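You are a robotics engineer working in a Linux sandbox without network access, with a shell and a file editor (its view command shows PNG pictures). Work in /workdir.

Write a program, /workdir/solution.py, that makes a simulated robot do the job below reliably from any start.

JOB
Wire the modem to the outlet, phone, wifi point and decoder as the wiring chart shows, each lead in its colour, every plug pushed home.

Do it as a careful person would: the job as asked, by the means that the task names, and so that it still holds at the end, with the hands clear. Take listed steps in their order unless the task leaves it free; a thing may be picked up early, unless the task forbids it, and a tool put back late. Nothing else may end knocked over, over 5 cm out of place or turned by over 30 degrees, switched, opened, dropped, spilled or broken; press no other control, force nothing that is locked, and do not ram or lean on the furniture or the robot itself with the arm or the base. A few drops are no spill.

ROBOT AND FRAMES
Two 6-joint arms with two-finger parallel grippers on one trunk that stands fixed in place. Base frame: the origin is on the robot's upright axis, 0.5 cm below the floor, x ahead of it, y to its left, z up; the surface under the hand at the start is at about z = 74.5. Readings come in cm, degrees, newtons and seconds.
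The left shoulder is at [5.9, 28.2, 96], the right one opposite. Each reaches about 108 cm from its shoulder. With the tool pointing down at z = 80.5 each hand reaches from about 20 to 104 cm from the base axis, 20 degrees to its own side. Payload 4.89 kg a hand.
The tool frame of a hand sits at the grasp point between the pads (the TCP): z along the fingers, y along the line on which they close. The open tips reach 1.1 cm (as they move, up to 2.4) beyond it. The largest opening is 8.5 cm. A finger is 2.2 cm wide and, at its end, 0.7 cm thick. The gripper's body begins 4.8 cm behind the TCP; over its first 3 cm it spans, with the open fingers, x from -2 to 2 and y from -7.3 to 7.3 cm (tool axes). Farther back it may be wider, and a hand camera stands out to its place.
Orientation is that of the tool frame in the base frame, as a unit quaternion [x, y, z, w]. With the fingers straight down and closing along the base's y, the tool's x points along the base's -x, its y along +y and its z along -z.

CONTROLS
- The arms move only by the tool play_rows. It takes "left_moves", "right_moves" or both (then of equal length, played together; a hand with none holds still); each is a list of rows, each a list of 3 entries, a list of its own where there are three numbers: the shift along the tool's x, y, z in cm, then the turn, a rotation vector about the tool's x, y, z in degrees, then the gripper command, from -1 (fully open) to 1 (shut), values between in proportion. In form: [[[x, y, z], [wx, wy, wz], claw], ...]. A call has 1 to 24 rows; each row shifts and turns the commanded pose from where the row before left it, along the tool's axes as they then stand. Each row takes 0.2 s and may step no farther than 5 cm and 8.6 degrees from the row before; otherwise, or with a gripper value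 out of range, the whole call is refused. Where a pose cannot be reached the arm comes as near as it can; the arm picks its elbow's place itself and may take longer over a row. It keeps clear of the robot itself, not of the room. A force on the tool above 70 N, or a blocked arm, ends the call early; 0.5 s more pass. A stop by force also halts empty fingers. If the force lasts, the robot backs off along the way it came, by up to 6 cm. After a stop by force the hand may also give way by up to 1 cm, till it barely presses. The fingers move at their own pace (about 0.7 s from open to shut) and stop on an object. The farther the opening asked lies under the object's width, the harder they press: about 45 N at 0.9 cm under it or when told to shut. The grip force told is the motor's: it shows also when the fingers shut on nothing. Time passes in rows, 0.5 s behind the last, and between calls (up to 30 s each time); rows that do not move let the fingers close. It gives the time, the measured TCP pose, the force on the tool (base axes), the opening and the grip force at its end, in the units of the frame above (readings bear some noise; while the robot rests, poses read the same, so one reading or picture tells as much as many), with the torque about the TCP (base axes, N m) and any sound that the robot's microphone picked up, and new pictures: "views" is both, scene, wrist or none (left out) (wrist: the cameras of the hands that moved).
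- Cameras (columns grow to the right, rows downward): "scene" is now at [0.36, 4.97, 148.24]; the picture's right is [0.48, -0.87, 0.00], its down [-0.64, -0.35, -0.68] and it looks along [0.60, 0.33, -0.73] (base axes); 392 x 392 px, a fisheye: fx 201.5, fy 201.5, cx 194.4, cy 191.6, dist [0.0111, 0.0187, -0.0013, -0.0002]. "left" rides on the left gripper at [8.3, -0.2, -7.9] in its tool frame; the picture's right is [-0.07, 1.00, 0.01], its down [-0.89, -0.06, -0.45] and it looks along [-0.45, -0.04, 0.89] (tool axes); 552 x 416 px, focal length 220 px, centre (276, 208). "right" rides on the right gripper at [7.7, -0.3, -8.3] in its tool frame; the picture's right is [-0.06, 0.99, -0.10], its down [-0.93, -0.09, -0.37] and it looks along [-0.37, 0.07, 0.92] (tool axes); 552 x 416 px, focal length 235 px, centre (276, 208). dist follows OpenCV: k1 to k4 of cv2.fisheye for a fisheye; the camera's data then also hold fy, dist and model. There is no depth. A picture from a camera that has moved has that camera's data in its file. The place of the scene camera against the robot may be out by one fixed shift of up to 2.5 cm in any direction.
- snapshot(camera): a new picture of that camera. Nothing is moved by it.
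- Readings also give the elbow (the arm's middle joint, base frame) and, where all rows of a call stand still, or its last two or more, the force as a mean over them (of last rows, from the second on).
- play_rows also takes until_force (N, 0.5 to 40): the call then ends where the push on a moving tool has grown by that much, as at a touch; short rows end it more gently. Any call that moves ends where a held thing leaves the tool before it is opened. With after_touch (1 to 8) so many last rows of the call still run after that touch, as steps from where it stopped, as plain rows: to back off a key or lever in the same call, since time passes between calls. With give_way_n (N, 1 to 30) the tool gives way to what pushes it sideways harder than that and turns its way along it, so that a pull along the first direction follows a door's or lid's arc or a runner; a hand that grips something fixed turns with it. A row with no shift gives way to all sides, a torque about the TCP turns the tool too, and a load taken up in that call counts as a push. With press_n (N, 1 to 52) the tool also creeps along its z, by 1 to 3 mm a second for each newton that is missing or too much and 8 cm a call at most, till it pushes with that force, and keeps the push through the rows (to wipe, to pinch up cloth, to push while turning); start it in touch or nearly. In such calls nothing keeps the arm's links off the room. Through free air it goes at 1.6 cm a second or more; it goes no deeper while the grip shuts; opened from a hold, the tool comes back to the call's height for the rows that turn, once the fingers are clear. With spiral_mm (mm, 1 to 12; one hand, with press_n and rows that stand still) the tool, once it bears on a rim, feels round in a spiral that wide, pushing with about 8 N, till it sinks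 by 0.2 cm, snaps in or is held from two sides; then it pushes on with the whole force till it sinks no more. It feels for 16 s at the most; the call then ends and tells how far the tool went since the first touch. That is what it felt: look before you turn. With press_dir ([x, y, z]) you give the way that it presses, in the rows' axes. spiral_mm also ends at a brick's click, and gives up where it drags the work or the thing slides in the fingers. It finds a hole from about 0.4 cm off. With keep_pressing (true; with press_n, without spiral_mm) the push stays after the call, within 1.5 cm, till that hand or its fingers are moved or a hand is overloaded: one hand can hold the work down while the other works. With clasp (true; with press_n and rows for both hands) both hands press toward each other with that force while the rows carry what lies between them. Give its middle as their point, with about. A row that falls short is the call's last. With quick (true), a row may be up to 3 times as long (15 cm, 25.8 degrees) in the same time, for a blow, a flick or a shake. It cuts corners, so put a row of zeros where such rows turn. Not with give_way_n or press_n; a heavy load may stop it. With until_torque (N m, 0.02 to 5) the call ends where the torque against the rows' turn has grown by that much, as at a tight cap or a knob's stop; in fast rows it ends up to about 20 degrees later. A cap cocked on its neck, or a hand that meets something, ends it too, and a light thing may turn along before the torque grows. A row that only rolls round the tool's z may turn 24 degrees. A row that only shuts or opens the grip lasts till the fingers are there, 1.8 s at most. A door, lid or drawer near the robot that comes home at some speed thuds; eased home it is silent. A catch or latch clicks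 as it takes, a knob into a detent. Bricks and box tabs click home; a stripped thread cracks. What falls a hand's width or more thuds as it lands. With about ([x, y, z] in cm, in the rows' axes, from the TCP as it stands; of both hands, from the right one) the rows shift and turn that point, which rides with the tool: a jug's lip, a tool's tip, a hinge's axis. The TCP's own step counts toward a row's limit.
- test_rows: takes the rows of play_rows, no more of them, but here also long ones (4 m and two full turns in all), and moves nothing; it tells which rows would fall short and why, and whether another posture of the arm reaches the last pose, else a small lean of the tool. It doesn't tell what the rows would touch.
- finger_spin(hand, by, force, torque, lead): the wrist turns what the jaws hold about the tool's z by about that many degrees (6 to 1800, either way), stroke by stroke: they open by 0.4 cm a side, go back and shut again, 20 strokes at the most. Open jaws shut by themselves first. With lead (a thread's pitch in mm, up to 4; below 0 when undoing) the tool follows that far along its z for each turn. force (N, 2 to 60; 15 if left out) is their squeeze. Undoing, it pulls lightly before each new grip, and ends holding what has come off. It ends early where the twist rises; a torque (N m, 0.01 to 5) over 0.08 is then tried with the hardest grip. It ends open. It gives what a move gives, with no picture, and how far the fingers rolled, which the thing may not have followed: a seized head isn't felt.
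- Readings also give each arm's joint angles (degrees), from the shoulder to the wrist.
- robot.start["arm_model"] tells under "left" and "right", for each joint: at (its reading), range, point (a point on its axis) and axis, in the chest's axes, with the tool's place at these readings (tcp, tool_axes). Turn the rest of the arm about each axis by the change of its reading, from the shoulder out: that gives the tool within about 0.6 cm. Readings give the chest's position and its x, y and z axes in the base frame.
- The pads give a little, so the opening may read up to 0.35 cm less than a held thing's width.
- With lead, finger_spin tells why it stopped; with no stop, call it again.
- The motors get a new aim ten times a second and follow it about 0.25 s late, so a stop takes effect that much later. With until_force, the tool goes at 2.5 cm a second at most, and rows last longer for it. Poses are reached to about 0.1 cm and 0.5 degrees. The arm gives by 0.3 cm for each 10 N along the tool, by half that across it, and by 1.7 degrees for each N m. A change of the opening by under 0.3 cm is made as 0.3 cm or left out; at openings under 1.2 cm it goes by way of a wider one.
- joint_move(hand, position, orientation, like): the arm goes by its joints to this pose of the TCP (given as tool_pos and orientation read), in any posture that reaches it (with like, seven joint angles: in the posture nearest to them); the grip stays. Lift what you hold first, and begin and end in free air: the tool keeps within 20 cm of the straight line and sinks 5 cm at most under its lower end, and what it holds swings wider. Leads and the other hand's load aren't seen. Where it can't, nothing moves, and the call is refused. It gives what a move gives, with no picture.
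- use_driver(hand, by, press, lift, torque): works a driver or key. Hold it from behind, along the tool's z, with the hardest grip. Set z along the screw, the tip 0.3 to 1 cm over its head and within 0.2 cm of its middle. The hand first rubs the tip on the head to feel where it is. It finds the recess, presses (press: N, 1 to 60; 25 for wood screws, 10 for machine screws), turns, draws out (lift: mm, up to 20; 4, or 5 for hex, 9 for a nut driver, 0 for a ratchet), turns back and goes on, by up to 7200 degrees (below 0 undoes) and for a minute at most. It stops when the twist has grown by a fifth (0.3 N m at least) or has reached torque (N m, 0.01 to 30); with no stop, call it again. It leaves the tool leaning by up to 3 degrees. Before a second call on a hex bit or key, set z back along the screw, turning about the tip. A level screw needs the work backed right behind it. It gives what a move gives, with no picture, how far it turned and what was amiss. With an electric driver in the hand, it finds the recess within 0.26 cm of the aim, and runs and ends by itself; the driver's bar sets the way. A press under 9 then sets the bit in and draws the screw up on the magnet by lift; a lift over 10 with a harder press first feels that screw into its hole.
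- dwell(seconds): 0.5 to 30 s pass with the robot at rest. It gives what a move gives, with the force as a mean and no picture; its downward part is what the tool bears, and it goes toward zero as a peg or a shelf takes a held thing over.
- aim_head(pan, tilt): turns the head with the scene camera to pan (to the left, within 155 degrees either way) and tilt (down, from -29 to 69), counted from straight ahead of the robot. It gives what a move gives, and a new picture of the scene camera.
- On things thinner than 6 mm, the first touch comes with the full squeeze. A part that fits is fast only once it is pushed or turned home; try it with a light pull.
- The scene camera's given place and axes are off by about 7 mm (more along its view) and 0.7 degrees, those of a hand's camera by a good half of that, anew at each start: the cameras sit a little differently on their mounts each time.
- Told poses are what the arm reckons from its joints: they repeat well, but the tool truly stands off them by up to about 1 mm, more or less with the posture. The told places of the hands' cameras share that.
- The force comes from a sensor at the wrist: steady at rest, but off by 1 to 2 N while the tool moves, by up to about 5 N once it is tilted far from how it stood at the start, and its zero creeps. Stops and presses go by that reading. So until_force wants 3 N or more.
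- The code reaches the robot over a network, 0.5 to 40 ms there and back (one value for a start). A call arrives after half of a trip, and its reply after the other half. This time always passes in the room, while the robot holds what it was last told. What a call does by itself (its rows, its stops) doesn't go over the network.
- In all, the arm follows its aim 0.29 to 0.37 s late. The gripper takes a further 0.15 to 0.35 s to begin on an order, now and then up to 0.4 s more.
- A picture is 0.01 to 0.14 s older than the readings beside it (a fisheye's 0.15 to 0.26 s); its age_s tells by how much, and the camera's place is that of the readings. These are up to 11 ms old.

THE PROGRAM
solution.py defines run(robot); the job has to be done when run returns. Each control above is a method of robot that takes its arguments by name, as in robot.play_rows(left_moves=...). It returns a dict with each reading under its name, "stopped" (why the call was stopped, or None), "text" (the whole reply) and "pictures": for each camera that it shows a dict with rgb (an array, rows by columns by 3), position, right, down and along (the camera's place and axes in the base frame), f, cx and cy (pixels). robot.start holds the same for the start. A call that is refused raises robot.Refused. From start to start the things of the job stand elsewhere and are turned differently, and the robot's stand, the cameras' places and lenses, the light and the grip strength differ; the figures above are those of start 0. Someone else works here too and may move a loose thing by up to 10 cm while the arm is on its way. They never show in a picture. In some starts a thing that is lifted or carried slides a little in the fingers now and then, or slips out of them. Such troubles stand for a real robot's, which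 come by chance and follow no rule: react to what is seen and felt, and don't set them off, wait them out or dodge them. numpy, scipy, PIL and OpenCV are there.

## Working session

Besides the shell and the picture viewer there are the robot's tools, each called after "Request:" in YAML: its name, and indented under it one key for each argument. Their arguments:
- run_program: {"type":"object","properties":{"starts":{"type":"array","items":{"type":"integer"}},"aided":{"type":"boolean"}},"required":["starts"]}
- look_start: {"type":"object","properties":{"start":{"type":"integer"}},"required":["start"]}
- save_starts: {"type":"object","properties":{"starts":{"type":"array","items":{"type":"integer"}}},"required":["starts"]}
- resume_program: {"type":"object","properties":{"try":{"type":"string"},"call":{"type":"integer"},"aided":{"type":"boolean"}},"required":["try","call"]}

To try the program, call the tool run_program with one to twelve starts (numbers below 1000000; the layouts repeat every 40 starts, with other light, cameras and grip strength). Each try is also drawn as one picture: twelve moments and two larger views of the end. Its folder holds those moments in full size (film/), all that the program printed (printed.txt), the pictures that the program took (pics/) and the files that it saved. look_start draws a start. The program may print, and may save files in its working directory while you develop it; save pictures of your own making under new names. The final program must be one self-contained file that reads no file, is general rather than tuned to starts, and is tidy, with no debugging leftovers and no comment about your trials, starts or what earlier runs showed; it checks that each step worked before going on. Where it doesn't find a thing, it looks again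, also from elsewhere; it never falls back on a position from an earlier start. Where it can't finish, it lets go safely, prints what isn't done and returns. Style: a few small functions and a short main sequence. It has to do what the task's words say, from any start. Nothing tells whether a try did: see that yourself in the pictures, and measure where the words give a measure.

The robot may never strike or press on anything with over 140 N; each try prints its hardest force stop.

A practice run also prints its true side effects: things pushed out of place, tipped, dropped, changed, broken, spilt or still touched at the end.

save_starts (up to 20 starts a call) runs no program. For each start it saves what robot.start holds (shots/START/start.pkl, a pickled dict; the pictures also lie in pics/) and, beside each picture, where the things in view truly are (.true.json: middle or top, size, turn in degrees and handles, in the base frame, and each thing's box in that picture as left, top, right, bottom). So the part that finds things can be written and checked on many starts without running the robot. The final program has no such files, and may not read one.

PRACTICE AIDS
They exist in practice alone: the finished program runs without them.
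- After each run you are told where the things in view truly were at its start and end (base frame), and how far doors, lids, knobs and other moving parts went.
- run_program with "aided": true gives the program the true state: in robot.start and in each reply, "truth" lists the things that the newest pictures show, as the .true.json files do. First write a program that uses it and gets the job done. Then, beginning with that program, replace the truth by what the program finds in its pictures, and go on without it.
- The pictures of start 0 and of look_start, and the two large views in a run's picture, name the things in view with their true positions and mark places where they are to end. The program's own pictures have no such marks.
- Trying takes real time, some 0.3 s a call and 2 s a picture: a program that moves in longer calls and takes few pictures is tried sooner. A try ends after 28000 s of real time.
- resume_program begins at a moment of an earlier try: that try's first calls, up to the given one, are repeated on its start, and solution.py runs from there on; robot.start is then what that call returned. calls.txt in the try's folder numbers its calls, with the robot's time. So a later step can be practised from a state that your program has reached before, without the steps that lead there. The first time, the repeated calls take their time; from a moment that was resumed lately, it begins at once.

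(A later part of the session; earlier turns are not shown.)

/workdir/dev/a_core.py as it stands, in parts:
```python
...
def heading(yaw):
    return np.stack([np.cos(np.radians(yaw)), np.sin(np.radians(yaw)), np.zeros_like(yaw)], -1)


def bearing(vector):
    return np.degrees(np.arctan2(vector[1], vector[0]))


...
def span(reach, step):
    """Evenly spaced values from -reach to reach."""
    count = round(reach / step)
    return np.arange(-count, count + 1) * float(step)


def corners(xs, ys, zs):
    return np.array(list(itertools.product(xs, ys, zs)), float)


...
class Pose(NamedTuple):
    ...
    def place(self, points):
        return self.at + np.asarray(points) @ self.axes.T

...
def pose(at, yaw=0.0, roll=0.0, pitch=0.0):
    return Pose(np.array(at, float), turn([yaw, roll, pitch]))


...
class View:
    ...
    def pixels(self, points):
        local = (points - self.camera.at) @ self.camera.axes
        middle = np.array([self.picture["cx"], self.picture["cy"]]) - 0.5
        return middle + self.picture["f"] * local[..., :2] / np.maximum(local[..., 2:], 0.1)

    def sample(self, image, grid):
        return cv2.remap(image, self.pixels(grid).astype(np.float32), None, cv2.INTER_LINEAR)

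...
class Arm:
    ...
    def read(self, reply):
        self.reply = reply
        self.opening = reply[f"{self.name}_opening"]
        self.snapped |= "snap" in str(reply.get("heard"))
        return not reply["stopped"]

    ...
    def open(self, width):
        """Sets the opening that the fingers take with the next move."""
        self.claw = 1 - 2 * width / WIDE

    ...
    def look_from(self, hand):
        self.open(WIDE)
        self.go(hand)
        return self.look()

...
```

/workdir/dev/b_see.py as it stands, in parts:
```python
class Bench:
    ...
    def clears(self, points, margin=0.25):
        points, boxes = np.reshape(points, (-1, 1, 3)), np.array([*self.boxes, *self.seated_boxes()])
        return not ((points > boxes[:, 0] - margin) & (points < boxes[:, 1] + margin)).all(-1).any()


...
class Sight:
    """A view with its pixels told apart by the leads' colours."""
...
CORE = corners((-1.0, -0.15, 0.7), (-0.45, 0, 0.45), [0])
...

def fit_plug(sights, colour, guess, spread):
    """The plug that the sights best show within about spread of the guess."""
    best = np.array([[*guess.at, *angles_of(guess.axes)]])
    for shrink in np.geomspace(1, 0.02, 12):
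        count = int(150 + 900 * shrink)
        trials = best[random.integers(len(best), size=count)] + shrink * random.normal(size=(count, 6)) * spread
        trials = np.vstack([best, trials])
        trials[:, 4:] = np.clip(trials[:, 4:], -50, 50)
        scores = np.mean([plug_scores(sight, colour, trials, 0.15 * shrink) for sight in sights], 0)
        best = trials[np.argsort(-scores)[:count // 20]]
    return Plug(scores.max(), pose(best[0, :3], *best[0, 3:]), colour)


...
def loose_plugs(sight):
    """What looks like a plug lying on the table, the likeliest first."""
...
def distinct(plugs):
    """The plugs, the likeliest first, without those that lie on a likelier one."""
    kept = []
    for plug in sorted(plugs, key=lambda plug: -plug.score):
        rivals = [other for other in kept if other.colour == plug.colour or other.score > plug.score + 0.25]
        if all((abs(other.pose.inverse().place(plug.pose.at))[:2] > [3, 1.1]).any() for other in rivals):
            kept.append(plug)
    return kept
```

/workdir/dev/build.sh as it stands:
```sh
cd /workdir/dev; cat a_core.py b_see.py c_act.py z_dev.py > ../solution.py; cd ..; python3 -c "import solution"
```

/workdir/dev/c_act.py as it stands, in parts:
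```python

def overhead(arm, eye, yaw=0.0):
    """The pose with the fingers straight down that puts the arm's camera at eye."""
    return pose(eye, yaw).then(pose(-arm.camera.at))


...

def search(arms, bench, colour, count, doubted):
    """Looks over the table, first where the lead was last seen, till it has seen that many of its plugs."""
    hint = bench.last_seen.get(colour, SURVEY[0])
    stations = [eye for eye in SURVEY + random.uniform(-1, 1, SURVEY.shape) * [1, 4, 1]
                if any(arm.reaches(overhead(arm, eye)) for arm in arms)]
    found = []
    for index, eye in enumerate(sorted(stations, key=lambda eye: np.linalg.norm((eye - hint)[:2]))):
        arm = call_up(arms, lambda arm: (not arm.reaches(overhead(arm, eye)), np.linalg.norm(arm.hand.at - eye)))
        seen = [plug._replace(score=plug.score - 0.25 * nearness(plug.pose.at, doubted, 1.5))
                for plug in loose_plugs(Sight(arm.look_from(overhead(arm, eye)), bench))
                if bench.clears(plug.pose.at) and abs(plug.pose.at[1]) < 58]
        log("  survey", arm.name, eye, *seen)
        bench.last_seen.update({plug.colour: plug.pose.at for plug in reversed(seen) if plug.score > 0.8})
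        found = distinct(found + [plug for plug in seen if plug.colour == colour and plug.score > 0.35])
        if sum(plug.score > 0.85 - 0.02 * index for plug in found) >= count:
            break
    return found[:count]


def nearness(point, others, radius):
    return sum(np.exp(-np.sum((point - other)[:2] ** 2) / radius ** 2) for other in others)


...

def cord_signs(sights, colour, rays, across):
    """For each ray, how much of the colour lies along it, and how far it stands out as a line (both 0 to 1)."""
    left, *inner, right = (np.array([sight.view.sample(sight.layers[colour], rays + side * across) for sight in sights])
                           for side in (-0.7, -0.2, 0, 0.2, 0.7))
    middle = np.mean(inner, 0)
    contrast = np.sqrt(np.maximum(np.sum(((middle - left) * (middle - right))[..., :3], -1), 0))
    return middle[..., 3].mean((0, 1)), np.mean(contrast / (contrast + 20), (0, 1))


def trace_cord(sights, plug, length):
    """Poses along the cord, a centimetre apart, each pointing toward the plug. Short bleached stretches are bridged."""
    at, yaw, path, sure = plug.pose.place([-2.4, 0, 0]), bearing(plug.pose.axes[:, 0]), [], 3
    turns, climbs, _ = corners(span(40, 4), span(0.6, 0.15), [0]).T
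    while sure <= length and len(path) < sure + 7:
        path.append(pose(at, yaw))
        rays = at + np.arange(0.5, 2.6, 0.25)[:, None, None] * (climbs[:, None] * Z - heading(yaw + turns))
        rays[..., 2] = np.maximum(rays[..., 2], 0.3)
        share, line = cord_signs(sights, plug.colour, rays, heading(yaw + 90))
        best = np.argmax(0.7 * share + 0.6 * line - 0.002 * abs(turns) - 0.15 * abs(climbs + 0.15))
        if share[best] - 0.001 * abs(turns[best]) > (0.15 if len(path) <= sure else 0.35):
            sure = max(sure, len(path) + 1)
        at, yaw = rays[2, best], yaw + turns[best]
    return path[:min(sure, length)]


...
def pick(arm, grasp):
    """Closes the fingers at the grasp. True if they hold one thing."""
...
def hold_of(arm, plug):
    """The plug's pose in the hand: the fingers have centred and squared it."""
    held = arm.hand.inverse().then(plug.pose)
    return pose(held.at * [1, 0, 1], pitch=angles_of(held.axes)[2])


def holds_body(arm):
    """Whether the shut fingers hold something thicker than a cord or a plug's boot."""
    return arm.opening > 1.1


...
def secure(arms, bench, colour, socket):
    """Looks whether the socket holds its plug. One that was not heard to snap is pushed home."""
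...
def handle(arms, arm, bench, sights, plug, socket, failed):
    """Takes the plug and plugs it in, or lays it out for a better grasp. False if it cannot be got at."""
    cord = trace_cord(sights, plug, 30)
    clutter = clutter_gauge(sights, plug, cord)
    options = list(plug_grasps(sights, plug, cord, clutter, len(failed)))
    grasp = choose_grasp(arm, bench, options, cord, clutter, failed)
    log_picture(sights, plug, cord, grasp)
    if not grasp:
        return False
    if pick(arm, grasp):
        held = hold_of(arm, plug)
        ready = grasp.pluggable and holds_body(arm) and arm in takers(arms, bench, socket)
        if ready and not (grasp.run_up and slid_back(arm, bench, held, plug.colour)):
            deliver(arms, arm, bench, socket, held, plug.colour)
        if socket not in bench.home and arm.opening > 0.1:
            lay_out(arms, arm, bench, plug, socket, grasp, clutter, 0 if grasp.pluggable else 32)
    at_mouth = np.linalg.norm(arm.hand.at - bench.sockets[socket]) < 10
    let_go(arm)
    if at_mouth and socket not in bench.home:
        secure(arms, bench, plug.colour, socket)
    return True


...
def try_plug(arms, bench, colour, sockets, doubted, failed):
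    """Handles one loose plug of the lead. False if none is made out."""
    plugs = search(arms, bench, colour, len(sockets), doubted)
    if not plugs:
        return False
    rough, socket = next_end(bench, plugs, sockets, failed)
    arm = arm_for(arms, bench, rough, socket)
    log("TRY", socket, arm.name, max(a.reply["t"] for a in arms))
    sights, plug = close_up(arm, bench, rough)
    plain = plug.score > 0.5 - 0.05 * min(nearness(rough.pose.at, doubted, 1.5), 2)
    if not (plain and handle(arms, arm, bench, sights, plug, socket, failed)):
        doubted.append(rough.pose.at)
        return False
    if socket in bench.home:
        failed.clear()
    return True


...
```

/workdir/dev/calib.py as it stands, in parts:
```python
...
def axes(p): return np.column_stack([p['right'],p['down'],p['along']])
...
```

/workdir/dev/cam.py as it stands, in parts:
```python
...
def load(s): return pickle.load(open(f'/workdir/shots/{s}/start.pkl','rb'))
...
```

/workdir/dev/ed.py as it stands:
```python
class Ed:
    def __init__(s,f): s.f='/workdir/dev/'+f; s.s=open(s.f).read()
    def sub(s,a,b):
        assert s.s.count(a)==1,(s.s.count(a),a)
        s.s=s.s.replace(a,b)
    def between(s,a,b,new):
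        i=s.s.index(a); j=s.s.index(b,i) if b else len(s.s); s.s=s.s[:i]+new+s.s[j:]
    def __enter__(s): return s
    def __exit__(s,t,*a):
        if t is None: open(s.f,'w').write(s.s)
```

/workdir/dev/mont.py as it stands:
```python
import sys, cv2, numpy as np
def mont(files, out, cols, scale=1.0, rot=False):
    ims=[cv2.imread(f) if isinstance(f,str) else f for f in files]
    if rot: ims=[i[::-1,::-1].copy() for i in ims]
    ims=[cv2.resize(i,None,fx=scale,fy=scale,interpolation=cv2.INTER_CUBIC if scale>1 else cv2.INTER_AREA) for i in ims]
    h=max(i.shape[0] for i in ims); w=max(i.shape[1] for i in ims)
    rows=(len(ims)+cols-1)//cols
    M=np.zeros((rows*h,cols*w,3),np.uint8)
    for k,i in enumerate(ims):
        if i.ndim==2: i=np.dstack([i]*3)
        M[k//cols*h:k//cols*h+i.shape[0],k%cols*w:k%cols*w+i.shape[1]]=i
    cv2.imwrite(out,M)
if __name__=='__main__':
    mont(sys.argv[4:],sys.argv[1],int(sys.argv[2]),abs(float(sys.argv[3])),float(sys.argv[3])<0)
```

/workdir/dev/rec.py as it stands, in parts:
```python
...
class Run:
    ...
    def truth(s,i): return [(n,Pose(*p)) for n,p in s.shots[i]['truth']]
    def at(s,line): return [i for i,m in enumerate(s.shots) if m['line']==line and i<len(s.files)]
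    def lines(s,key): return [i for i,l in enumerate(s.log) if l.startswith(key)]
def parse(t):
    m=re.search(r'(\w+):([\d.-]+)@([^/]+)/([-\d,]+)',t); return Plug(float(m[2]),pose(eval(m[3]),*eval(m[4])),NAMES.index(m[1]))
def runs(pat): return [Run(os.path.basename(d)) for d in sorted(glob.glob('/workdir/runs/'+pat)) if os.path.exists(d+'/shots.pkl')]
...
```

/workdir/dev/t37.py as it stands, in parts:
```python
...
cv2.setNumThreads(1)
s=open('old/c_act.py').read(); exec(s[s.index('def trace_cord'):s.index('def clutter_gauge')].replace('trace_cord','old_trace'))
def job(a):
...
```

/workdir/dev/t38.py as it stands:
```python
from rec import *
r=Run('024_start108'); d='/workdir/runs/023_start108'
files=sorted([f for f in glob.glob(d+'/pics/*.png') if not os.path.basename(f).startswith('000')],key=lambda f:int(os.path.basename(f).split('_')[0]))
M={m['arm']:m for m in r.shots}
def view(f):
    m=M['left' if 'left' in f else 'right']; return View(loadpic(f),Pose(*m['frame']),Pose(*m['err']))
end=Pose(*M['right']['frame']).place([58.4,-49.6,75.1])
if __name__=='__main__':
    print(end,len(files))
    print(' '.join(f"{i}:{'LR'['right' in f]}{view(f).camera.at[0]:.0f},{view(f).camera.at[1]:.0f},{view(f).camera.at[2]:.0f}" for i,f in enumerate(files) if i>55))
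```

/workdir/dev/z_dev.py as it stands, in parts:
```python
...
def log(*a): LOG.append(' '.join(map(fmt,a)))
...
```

View /workdir/v/a.png

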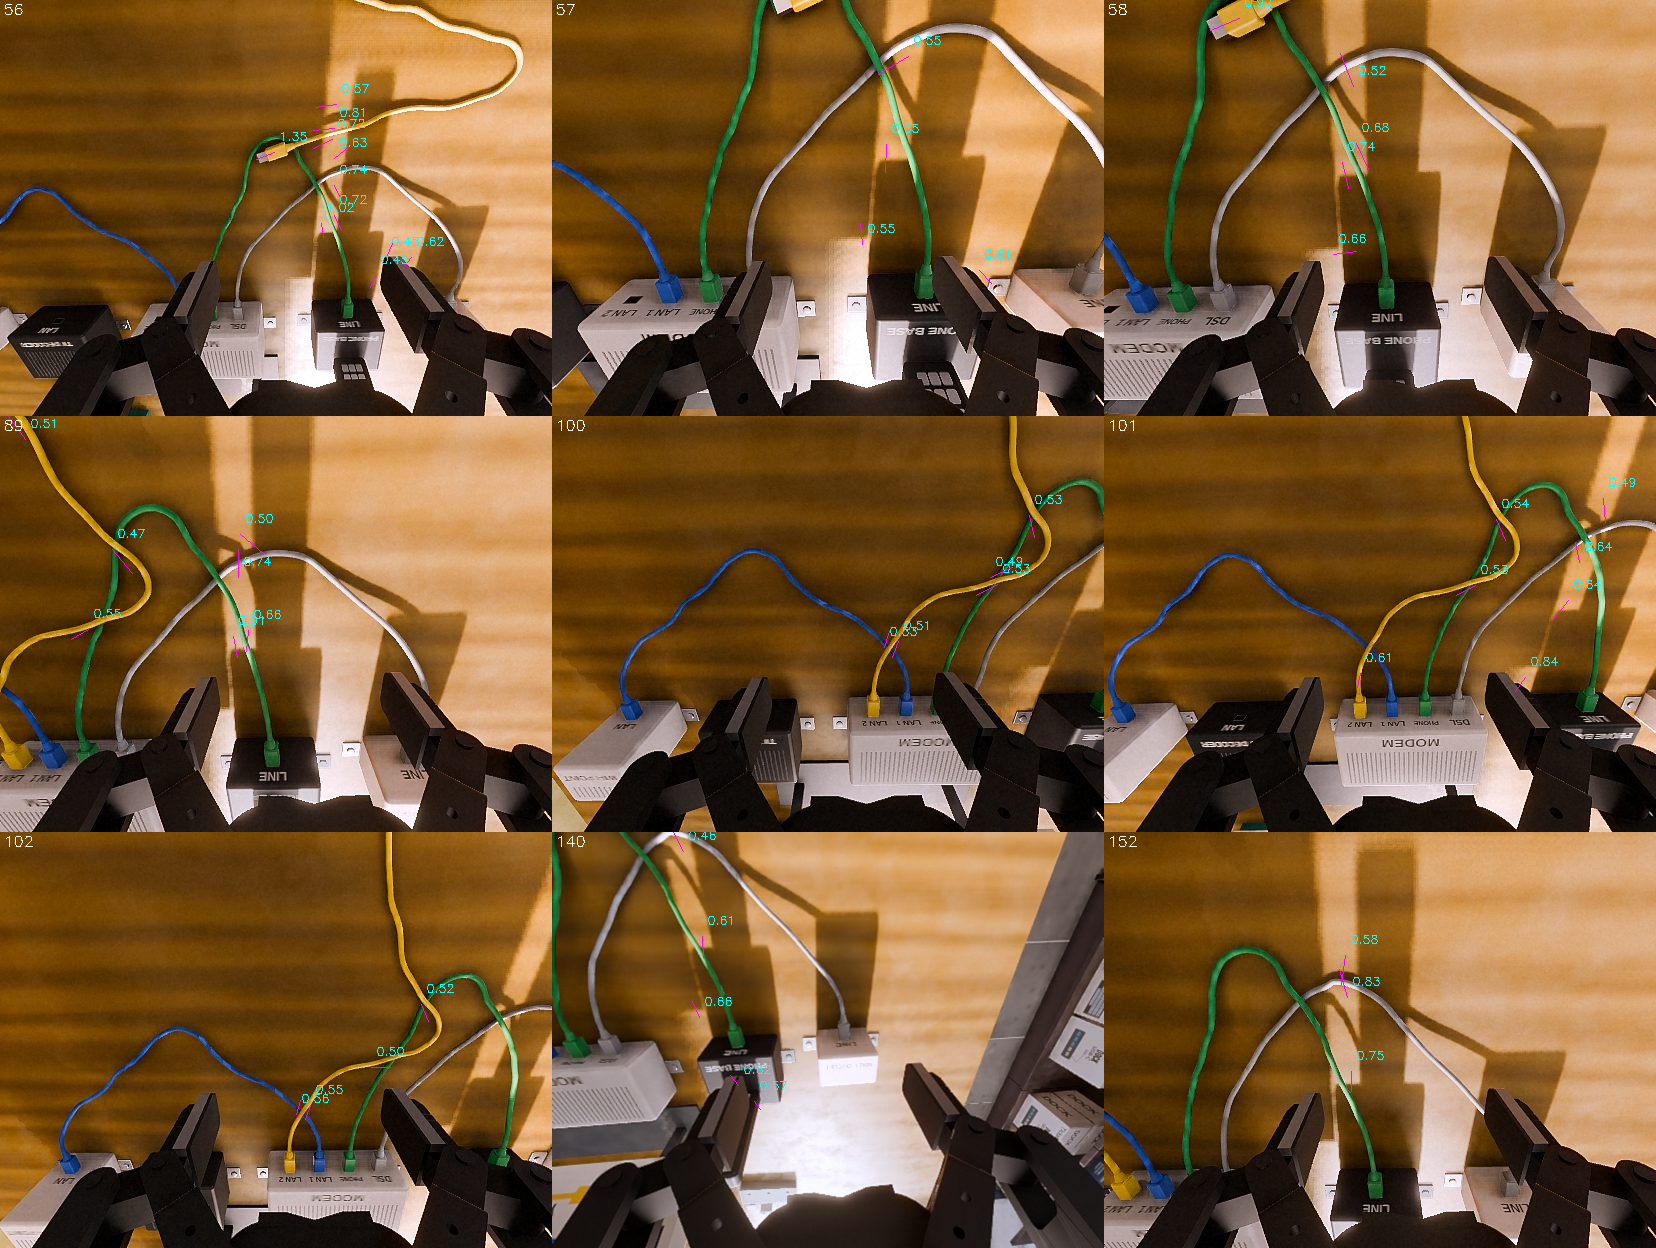

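```bash
cd /workdir/dev; cat > t40.py <<'E'
"""features of true and false survey finds"""
from t38 import *
import t38
from multiprocessing import Pool
cv2.setNumThreads(1)
def feats(s,p):
    v=s.view; rgb=v.rgb.astype(np.float32); k=s.scale
    S=lambda pts:v.sample(rgb,p.pose.place(k*pts)[None])[0]
    nose=S(corners((1.45,1.7,1.95),(-.25,0,.25),[0.2])); side=S(corners((1.45,1.7,1.95),(-1.2,1.2),[0])); core=S(CORE)
    g=p.pose.place(np.stack(np.meshgrid(span(5,.1)-1.5,span(2,.1),[0]),-1)[:,:,0]); crop=v.sample(v.rgb,g)[...,::-1].copy()
    yaw=bearing(p.pose.axes[:,0]); at=p.pose.place([-2.8,0,0]); turns=span(30,3)
    rays=at-np.arange(0.2,2.6,0.25)[:,None,None]*heading(yaw+turns); sh,li=cord_signs([s],p.colour,rays,heading(yaw+90))
    return dict(nose=nose,side=side,core=core,crop=crop,sh=sh,li=li,score=p.score,colour=p.colour)
def job(a):
    name,i=a
    if name=='x':
        R=t38.r; v=view(files[i]); R.bench.home=set(R.bench.sockets)-{'decoder'}; T=[]
    else:
        R=Run(name); v=R.view(i); R.bench.home=R.shots[i].get('home',set()); T=R.truth(i)
    s=Sight(v,R.bench); out=[]
    for p in loose_plugs(s):
        if not R.bench.clears(p.pose.at) or p.score<.5: continue
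        lab=0
        for n,q in T:
            flat=v.camera.at+(q.at-v.camera.at)*(v.camera.at[2]-.67)/(v.camera.at[2]-q.at[2]); d=np.linalg.norm((p.pose.at-flat)[:2])
            if n==NAMES[p.colour] and d<1.2: lab=1
            elif d<3 and lab==0: lab=-1
        px=v.pixels(p.pose.at)
        if lab==0 and ((px<12).any() or px[0]>540): lab=-1
        out.append(dict(feats(s,p),lab=lab,name=name,i=i))
    return out
if __name__=='__main__':
    J=[(q.name,i) for q in runs('0[12][90124]_*') if q.name>'018' and q.bench for l in q.lines('  survey')[:40] for i in q.at(l)[-1:]]
    J+=[('x',i) for i in range(128,257) if view(files[i]).camera.at[2]>28.5][::2]
    print(len(J)); pickle.dump(sum(Pool(2).map(job,J,8),[]),open('/tmp/feat.pkl','wb'))
E
time python3 t40.py; grep -h "gripped" ../runs/02[012]_*/log.txt | grep -v regr | sed -E 's/.* op([-0-9.]+).*/\1/' | awk '{b=int($1*5)/5; c[b]++} END{for(k in c) print k,c[k]}' | sort -n | tr '\n' ';'
```

```text
1362
Still running in the background as job /tmp/bash_jobs.1000/ba82d70f056c (pid 9216).
```

```bash
cat /tmp/bash_jobs.1000/ba82d70f056c/stdout /tmp/bash_jobs.1000/ba82d70f056c/stderr; ps aux | grep t40 | head; free -m; nproc
```

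```text
1362
agent     9559  0.0  0.0   4320  2640 ?        S    22:55   0:00 grep t40
               total        used        free      shared  buff/cache   available
Mem:            3984         746        2926          13         571        3238
Swap:              0           0           0
2
```

```bash
cat /tmp/bash_jobs.1000/ba82d70f056c/stdout; echo; cd /workdir/dev; cat > t41.py <<'E'
import pickle,numpy as np,cv2
from mont import mont
np.set_printoptions(precision=2,suppress=True)
F=pickle.load(open('/tmp/feat.pkl','rb'))
sat=lambda c:np.ptp(c,axis=-1)/(c.max(-1)+10)
for f in F:
    f['sat']=np.median(sat(f['nose'])); f['csat']=np.median(sat(f['core'])); f['rel']=f['sat']/(f['csat']+.05); f['cord']=np.max(np.sqrt(f['sh']*f['li'])); f['line']=f['li'].max()
if __name__=='__main__':
  for c in range(4):
    for nm,sel in (('T',lambda f:f['lab']==1),('F',lambda f:f['lab']==0 and f['score']>.7 and f['name']!='x'),('X',lambda f:f['lab']==0 and f['score']>.7 and f['name']=='x')):
        G=[f for f in F if f['colour']==c and sel(f)]
        if G: print(c,nm,len(G),*[f"{k}{np.percentile([f[k] for f in G],[2,10,50,90,98])}" for k in ('score','sat','line')])
  def show(G):
    out=[]
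    for f in G:
        im=cv2.resize(f['crop'],None,fx=1.4,fy=1.4); cv2.putText(im,f"{f['colour']} {f['score']:.2f} s{f['sat']:.2f} l{f['line']:.2f}",(1,9),0,.33,(255,255,0)); out.append(im)
    return out
  T=[f for f in F if f['lab']==1]
  mont(show(sorted(T,key=lambda f:-f['sat'])[:120:3])+show(sorted(T,key=lambda f:f['line'])[:90:3])+show(sorted([f for f in F if f['lab']==0],key=lambda f:-f['score'])[:120:2]),'/workdir/v/a.png',10)
E
python3 t41.py
```

```text
1362
0 2;0.2 29;0.4 55;0.6 2;1 1;1.2 25;1.4 319;1.8 3;2.2 1;2.4 7;
0 T 695 score[0.65 0.82 1.05 1.18 1.24] sat[0.02 0.05 0.12 0.23 0.33] line[0.41 0.61 0.72 0.77 0.79]
0 F 59 score[0.7  0.7  0.74 0.82 0.86] sat[0.08 0.1  0.3  0.62 0.68] line[0.03 0.13 0.35 0.79 0.8 ]
0 X 1 score[0.74 0.74 0.74 0.74 0.74] sat[0.12 0.12 0.12 0.12 0.12] line[0.66 0.66 0.66 0.66 0.66]
1 T 1098 score[0.65 0.95 1.17 1.28 1.32] sat[0.02 0.04 0.11 0.24 0.33] line[0.33 0.63 0.73 0.78 0.8 ]
1 F 9 score[0.71 0.71 0.73 0.75 0.75] sat[0.11 0.41 0.61 0.65 0.67] line[0.32 0.57 0.75 0.79 0.81]
2 T 1442 score[0.81 0.98 1.18 1.29 1.32] sat[0.01 0.04 0.1  0.21 0.31] line[0.42 0.71 0.8  0.83 0.85]
2 F 51 score[0.7  0.71 0.75 0.81 0.83] sat[0.33 0.33 0.4  0.66 0.74] line[0.38 0.57 0.73 0.81 0.82]
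3 T 928 score[0.62 0.88 1.2  1.33 1.37] sat[0.01 0.04 0.1  0.23 0.35] line[0.3  0.72 0.79 0.83 0.84]
3 F 84 score[0.71 0.72 0.75 0.83 0.93] sat[0.1  0.32 0.63 0.81 0.84] line[0.01 0.07 0.49 0.81 0.83]
3 X 57 score[0.7  0.71 0.8  0.93 1.  ] sat[0.25 0.35 0.62 0.82 0.85] line[0.13 0.17 0.31 0.58 0.73]
```

View /workdir/v/a.png

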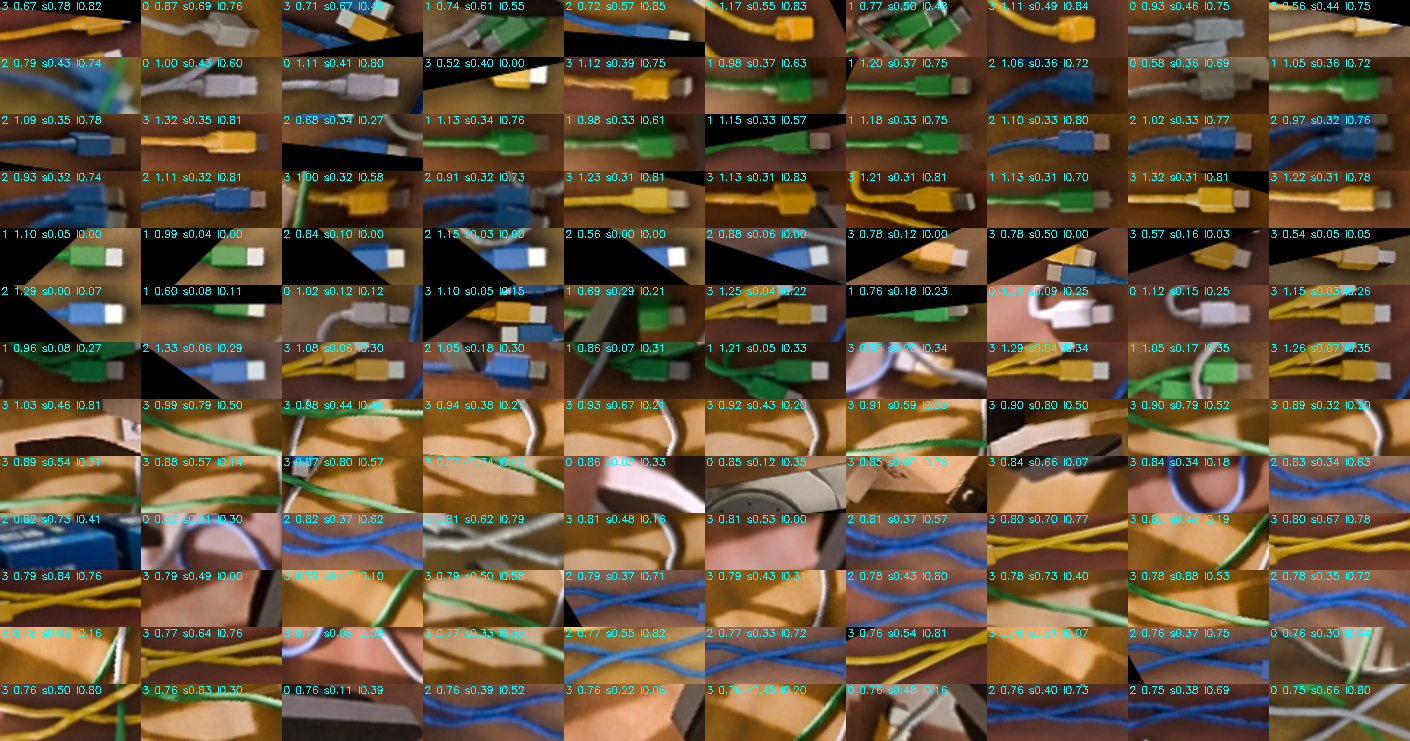

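```bash
cd /workdir/dev; cp a_core.py b_see.py c_act.py old/; python3 - <<'E'
from ed import Ed
s=open('c_act.py').read(); signs=s[s.index('def cord_signs'):s.index('def trace_cord')]
with Ed('c_act.py') as e:
    e.sub(signs,'')
    e.sub('def overhead(arm, eye, yaw=0.0):',signs+'''def vetted(sights, plug):
    """The plug with its score cut if it lacks a colourless nose or a cord, as a patch of sunlight does."""
    metal = plug.pose.place(corners((1.45, 1.7, 1.95), (-0.25, 0, 0.25), [0.2]))[None]
    nose = np.array([sight.view.sample(sight.view.rgb, metal) for sight in sights], float)
    tint = np.median(np.ptp(nose, axis=-1) / (nose.max(-1) + 10))
    yaw = bearing(plug.pose.axes[:, 0])
    rays = plug.pose.place(-2.8 * X) - np.arange(0.2, 2.6, 0.25)[:, None, None] * heading(yaw + span(30, 3))
    line = max(cord_signs([sight], plug.colour, rays, heading(yaw + 90))[1].max() for sight in sights)
    trust = np.interp(tint, [0.25, 0.5], [1, 0.8]) * np.interp(line, [0.3, 0.6], [0.8, 1])
    return plug._replace(score=trust * plug.score)


def overhead(arm, eye, yaw=0.0):''')
E
cat > t42.py <<'E'
from t38 import *
import t41, t38
from multiprocessing import Pool
cv2.setNumThreads(1)
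for f in t41.F: f['new']=f['score']*np.interp(f['sat'],[.25,.5],[1,.8])*np.interp(f['line'],[.3,.6],[.8,1])
for k in ('score','new'):
    print(k,'T',np.percentile([f[k] for f in t41.F if f['lab']==1],[1,2,5,10,25]),'F',[sum(f[k]>t for f in t41.F if f['lab']==0).item() for t in (.5,.6,.7,.8,.85)])
def job(a):
    name,l=a; r=Run(name); I=r.at(l)[-2:]; r.bench.home=r.shots[I[0]]['home']; S=[Sight(r.view(i),r.bench) for i in I]
    parts=re.findall(r'\w+:[\d.-]+@\S+',r.log[l]); t=parts[r.log[l].endswith('True')]; p=parse(t)
    return 'FALSE' not in t,p.score,vetted(S,p).score,name,l
R=Pool(2).map(job,[(q.name,l) for q in runs('0[12][90124]_*') if q.name>'018' and q.bench for l in q.lines('  close')])
for lab in (1,0):
    G=np.array([x[1:3] for x in R if x[0]==lab]); print(lab,len(G),np.percentile(G,[0,1,2,5,10,50,90,100],axis=0).T)
print([(x[3],x[4],round(x[1],2),round(x[2].item(),2)) for x in R if x[0] and x[2]<.55])
r=t38.r; r.bench.home=set(r.bench.sockets)-{'decoder'}
for i in (57,89,132,152,169,219):
    S=[Sight(view(files[j]),r.bench) for j in (i,i+1)]; P=[fit_plug(S,3,p.pose,[.6,.6,0,10,0,0]) for p in loose_plugs(S[1]) if p.colour==3][:3]
    print(i,[(round(p.score.item(),2),round(vetted(S,p).score.item(),2)) for p in P])
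E
time python3 t42.py
```

```text
score T [0.61 0.67 0.8  0.9  1.05] F [1598, 656, 261, 57, 32]
new T [0.57 0.63 0.77 0.88 1.03] F [635, 145, 27, 3, 1]
1 552 [[0.22 0.65 0.72 0.8  0.92 1.12 1.25 1.32]
 [0.15 0.63 0.71 0.79 0.9  1.12 1.25 1.32]]
0 15 [[0.33 0.33 0.33 0.33 0.34 0.5  0.68 0.69]
 [0.26 0.26 0.27 0.27 0.27 0.4  0.68 0.69]]
[('019_start14', 140, 0.22, 0.15), ('020_start44', 18, 0.71, 0.54)]
57 [(0.55, 0.46), (0.65, 0.52), (0.65, 0.52)]
89 [(0.71, 0.65), (0.71, 0.64), (0.39, 0.25)]
132 [(0.58, 0.47), (0.5, 0.32), (0.58, 0.46)]
152 [(0.63, 0.5), (0.71, 0.54), (0.67, 0.48)]
169 [(0.63, 0.41), (0.64, 0.43), (0.63, 0.4)]
219 [(0.28, 0.18)]
real	1m40.805s
user	2m57.875s
sys	0m5.393s
```

```bash
cd /workdir/dev; python3 - <<'E'
from ed import Ed
with Ed('c_act.py') as e:
    e.sub('''        seen = [plug._replace(score=plug.score - 0.25 * nearness(plug.pose.at, doubted, 1.5))
                for plug in loose_plugs(Sight(arm.look_from(overhead(arm, eye)), bench))
                if bench.clears(plug.pose.at) and abs(plug.pose.at[1]) < 58]
''','''        seen = candidates(Sight(arm.look_from(overhead(arm, eye)), bench), bench, doubted)
''')
    e.sub('''def search(arms, bench, colour, count, doubted):''','''def candidates(sight, bench, doubted):
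    """The loose plugs in the sight, the likeliest first. They count for less at the doubted places."""
    plugs = [vetted([sight], plug) for plug in loose_plugs(sight)
             if bench.clears(plug.pose.at) and abs(plug.pose.at[1]) < 58]
    return ranked(plug._replace(score=plug.score - 0.25 * nearness(plug.pose.at, doubted, 1.5)) for plug in plugs)


def search(arms, bench, colour, count, doubted):''')
    e.sub("plug.score > 0.85 - 0.02 * index for","plug.score > 0.85 + 0.04 * len(doubted) - 0.02 * index for")
    e.sub("    plain = plug.score > 0.5 - 0.05 * min(","    plain = vetted(sights, plug).score > 0.56 - 0.1 * min(")
    e.sub('''better grasp. False if it cannot be got at."""''','''better grasp. False if there is nothing to take."""''')
    e.sub('''    if pick(arm, grasp):
        held = hold_of(arm, plug)
        ready = grasp.pluggable and holds_body(arm) and arm in''','''    gripped = pick(arm, grasp)
    real = holds_body(arm) or (gripped and not grasp.pluggable)
    if gripped:
        held = hold_of(arm, plug)
        ready = grasp.pluggable and real and arm in''')
    e.sub('''        secure(arms, bench, plug.colour, socket)
    return True''','''        secure(arms, bench, plug.colour, socket)
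    return real''')
with Ed('b_see.py') as e:
    e.sub('''def fit_plug(''','''def ranked(plugs):
    return sorted(plugs, key=lambda plug: -plug.score)


def fit_plug(''')
    e.sub("    for plug in sorted(plugs, key=lambda plug: -plug.score):","    for plug in ranked(plugs):")
E
sh build.sh
```

```text
(no output)
```

```bash
cd /workdir; ls runs/023_start108/pics/*.png | sed 's/.*\///' | sort -n | grep -v '^000' | sed -n '53,60p' | tr '\n' ' '; sed -n '255,285p' runs/023_start108/calls.txt | cut -c1-80
```

```text
240_right.png 258_right.png 260_right.png 263_right.png 281_right.png 283_right.png 285_right.png 295_right.png 255 654.7 s play_rows
256 654.7 s snapshot
257 659.2 s play_rows
258 659.2 s snapshot
259 660.9 s play_rows
260 661.0 s snapshot
261 665.2 s play_rows
262 669.6 s play_rows
263 671.7 s play_rows
264 673.2 s play_rows
265 675.9 s play_rows
266 686.3 s play_rows
267 689.0 s play_rows
268 690.1 s play_rows
269 692.2 s play_rows
270 693.5 s play_rows
271 695.1 s play_rows
272 696.6 s play_rows
273 697.9 s play_rows
274 699.2 s play_rows
275 703.3 s play_rows
276 706.5 s play_rows
277 709.0 s play_rows
278 709.0 s snapshot
279 713.2 s play_rows
280 713.3 s snapshot
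281 714.9 s play_rows
282 715.0 s snapshot
283 718.2 s play_rows
284 722.5 s play_rows
285 724.8 s play_rows
```

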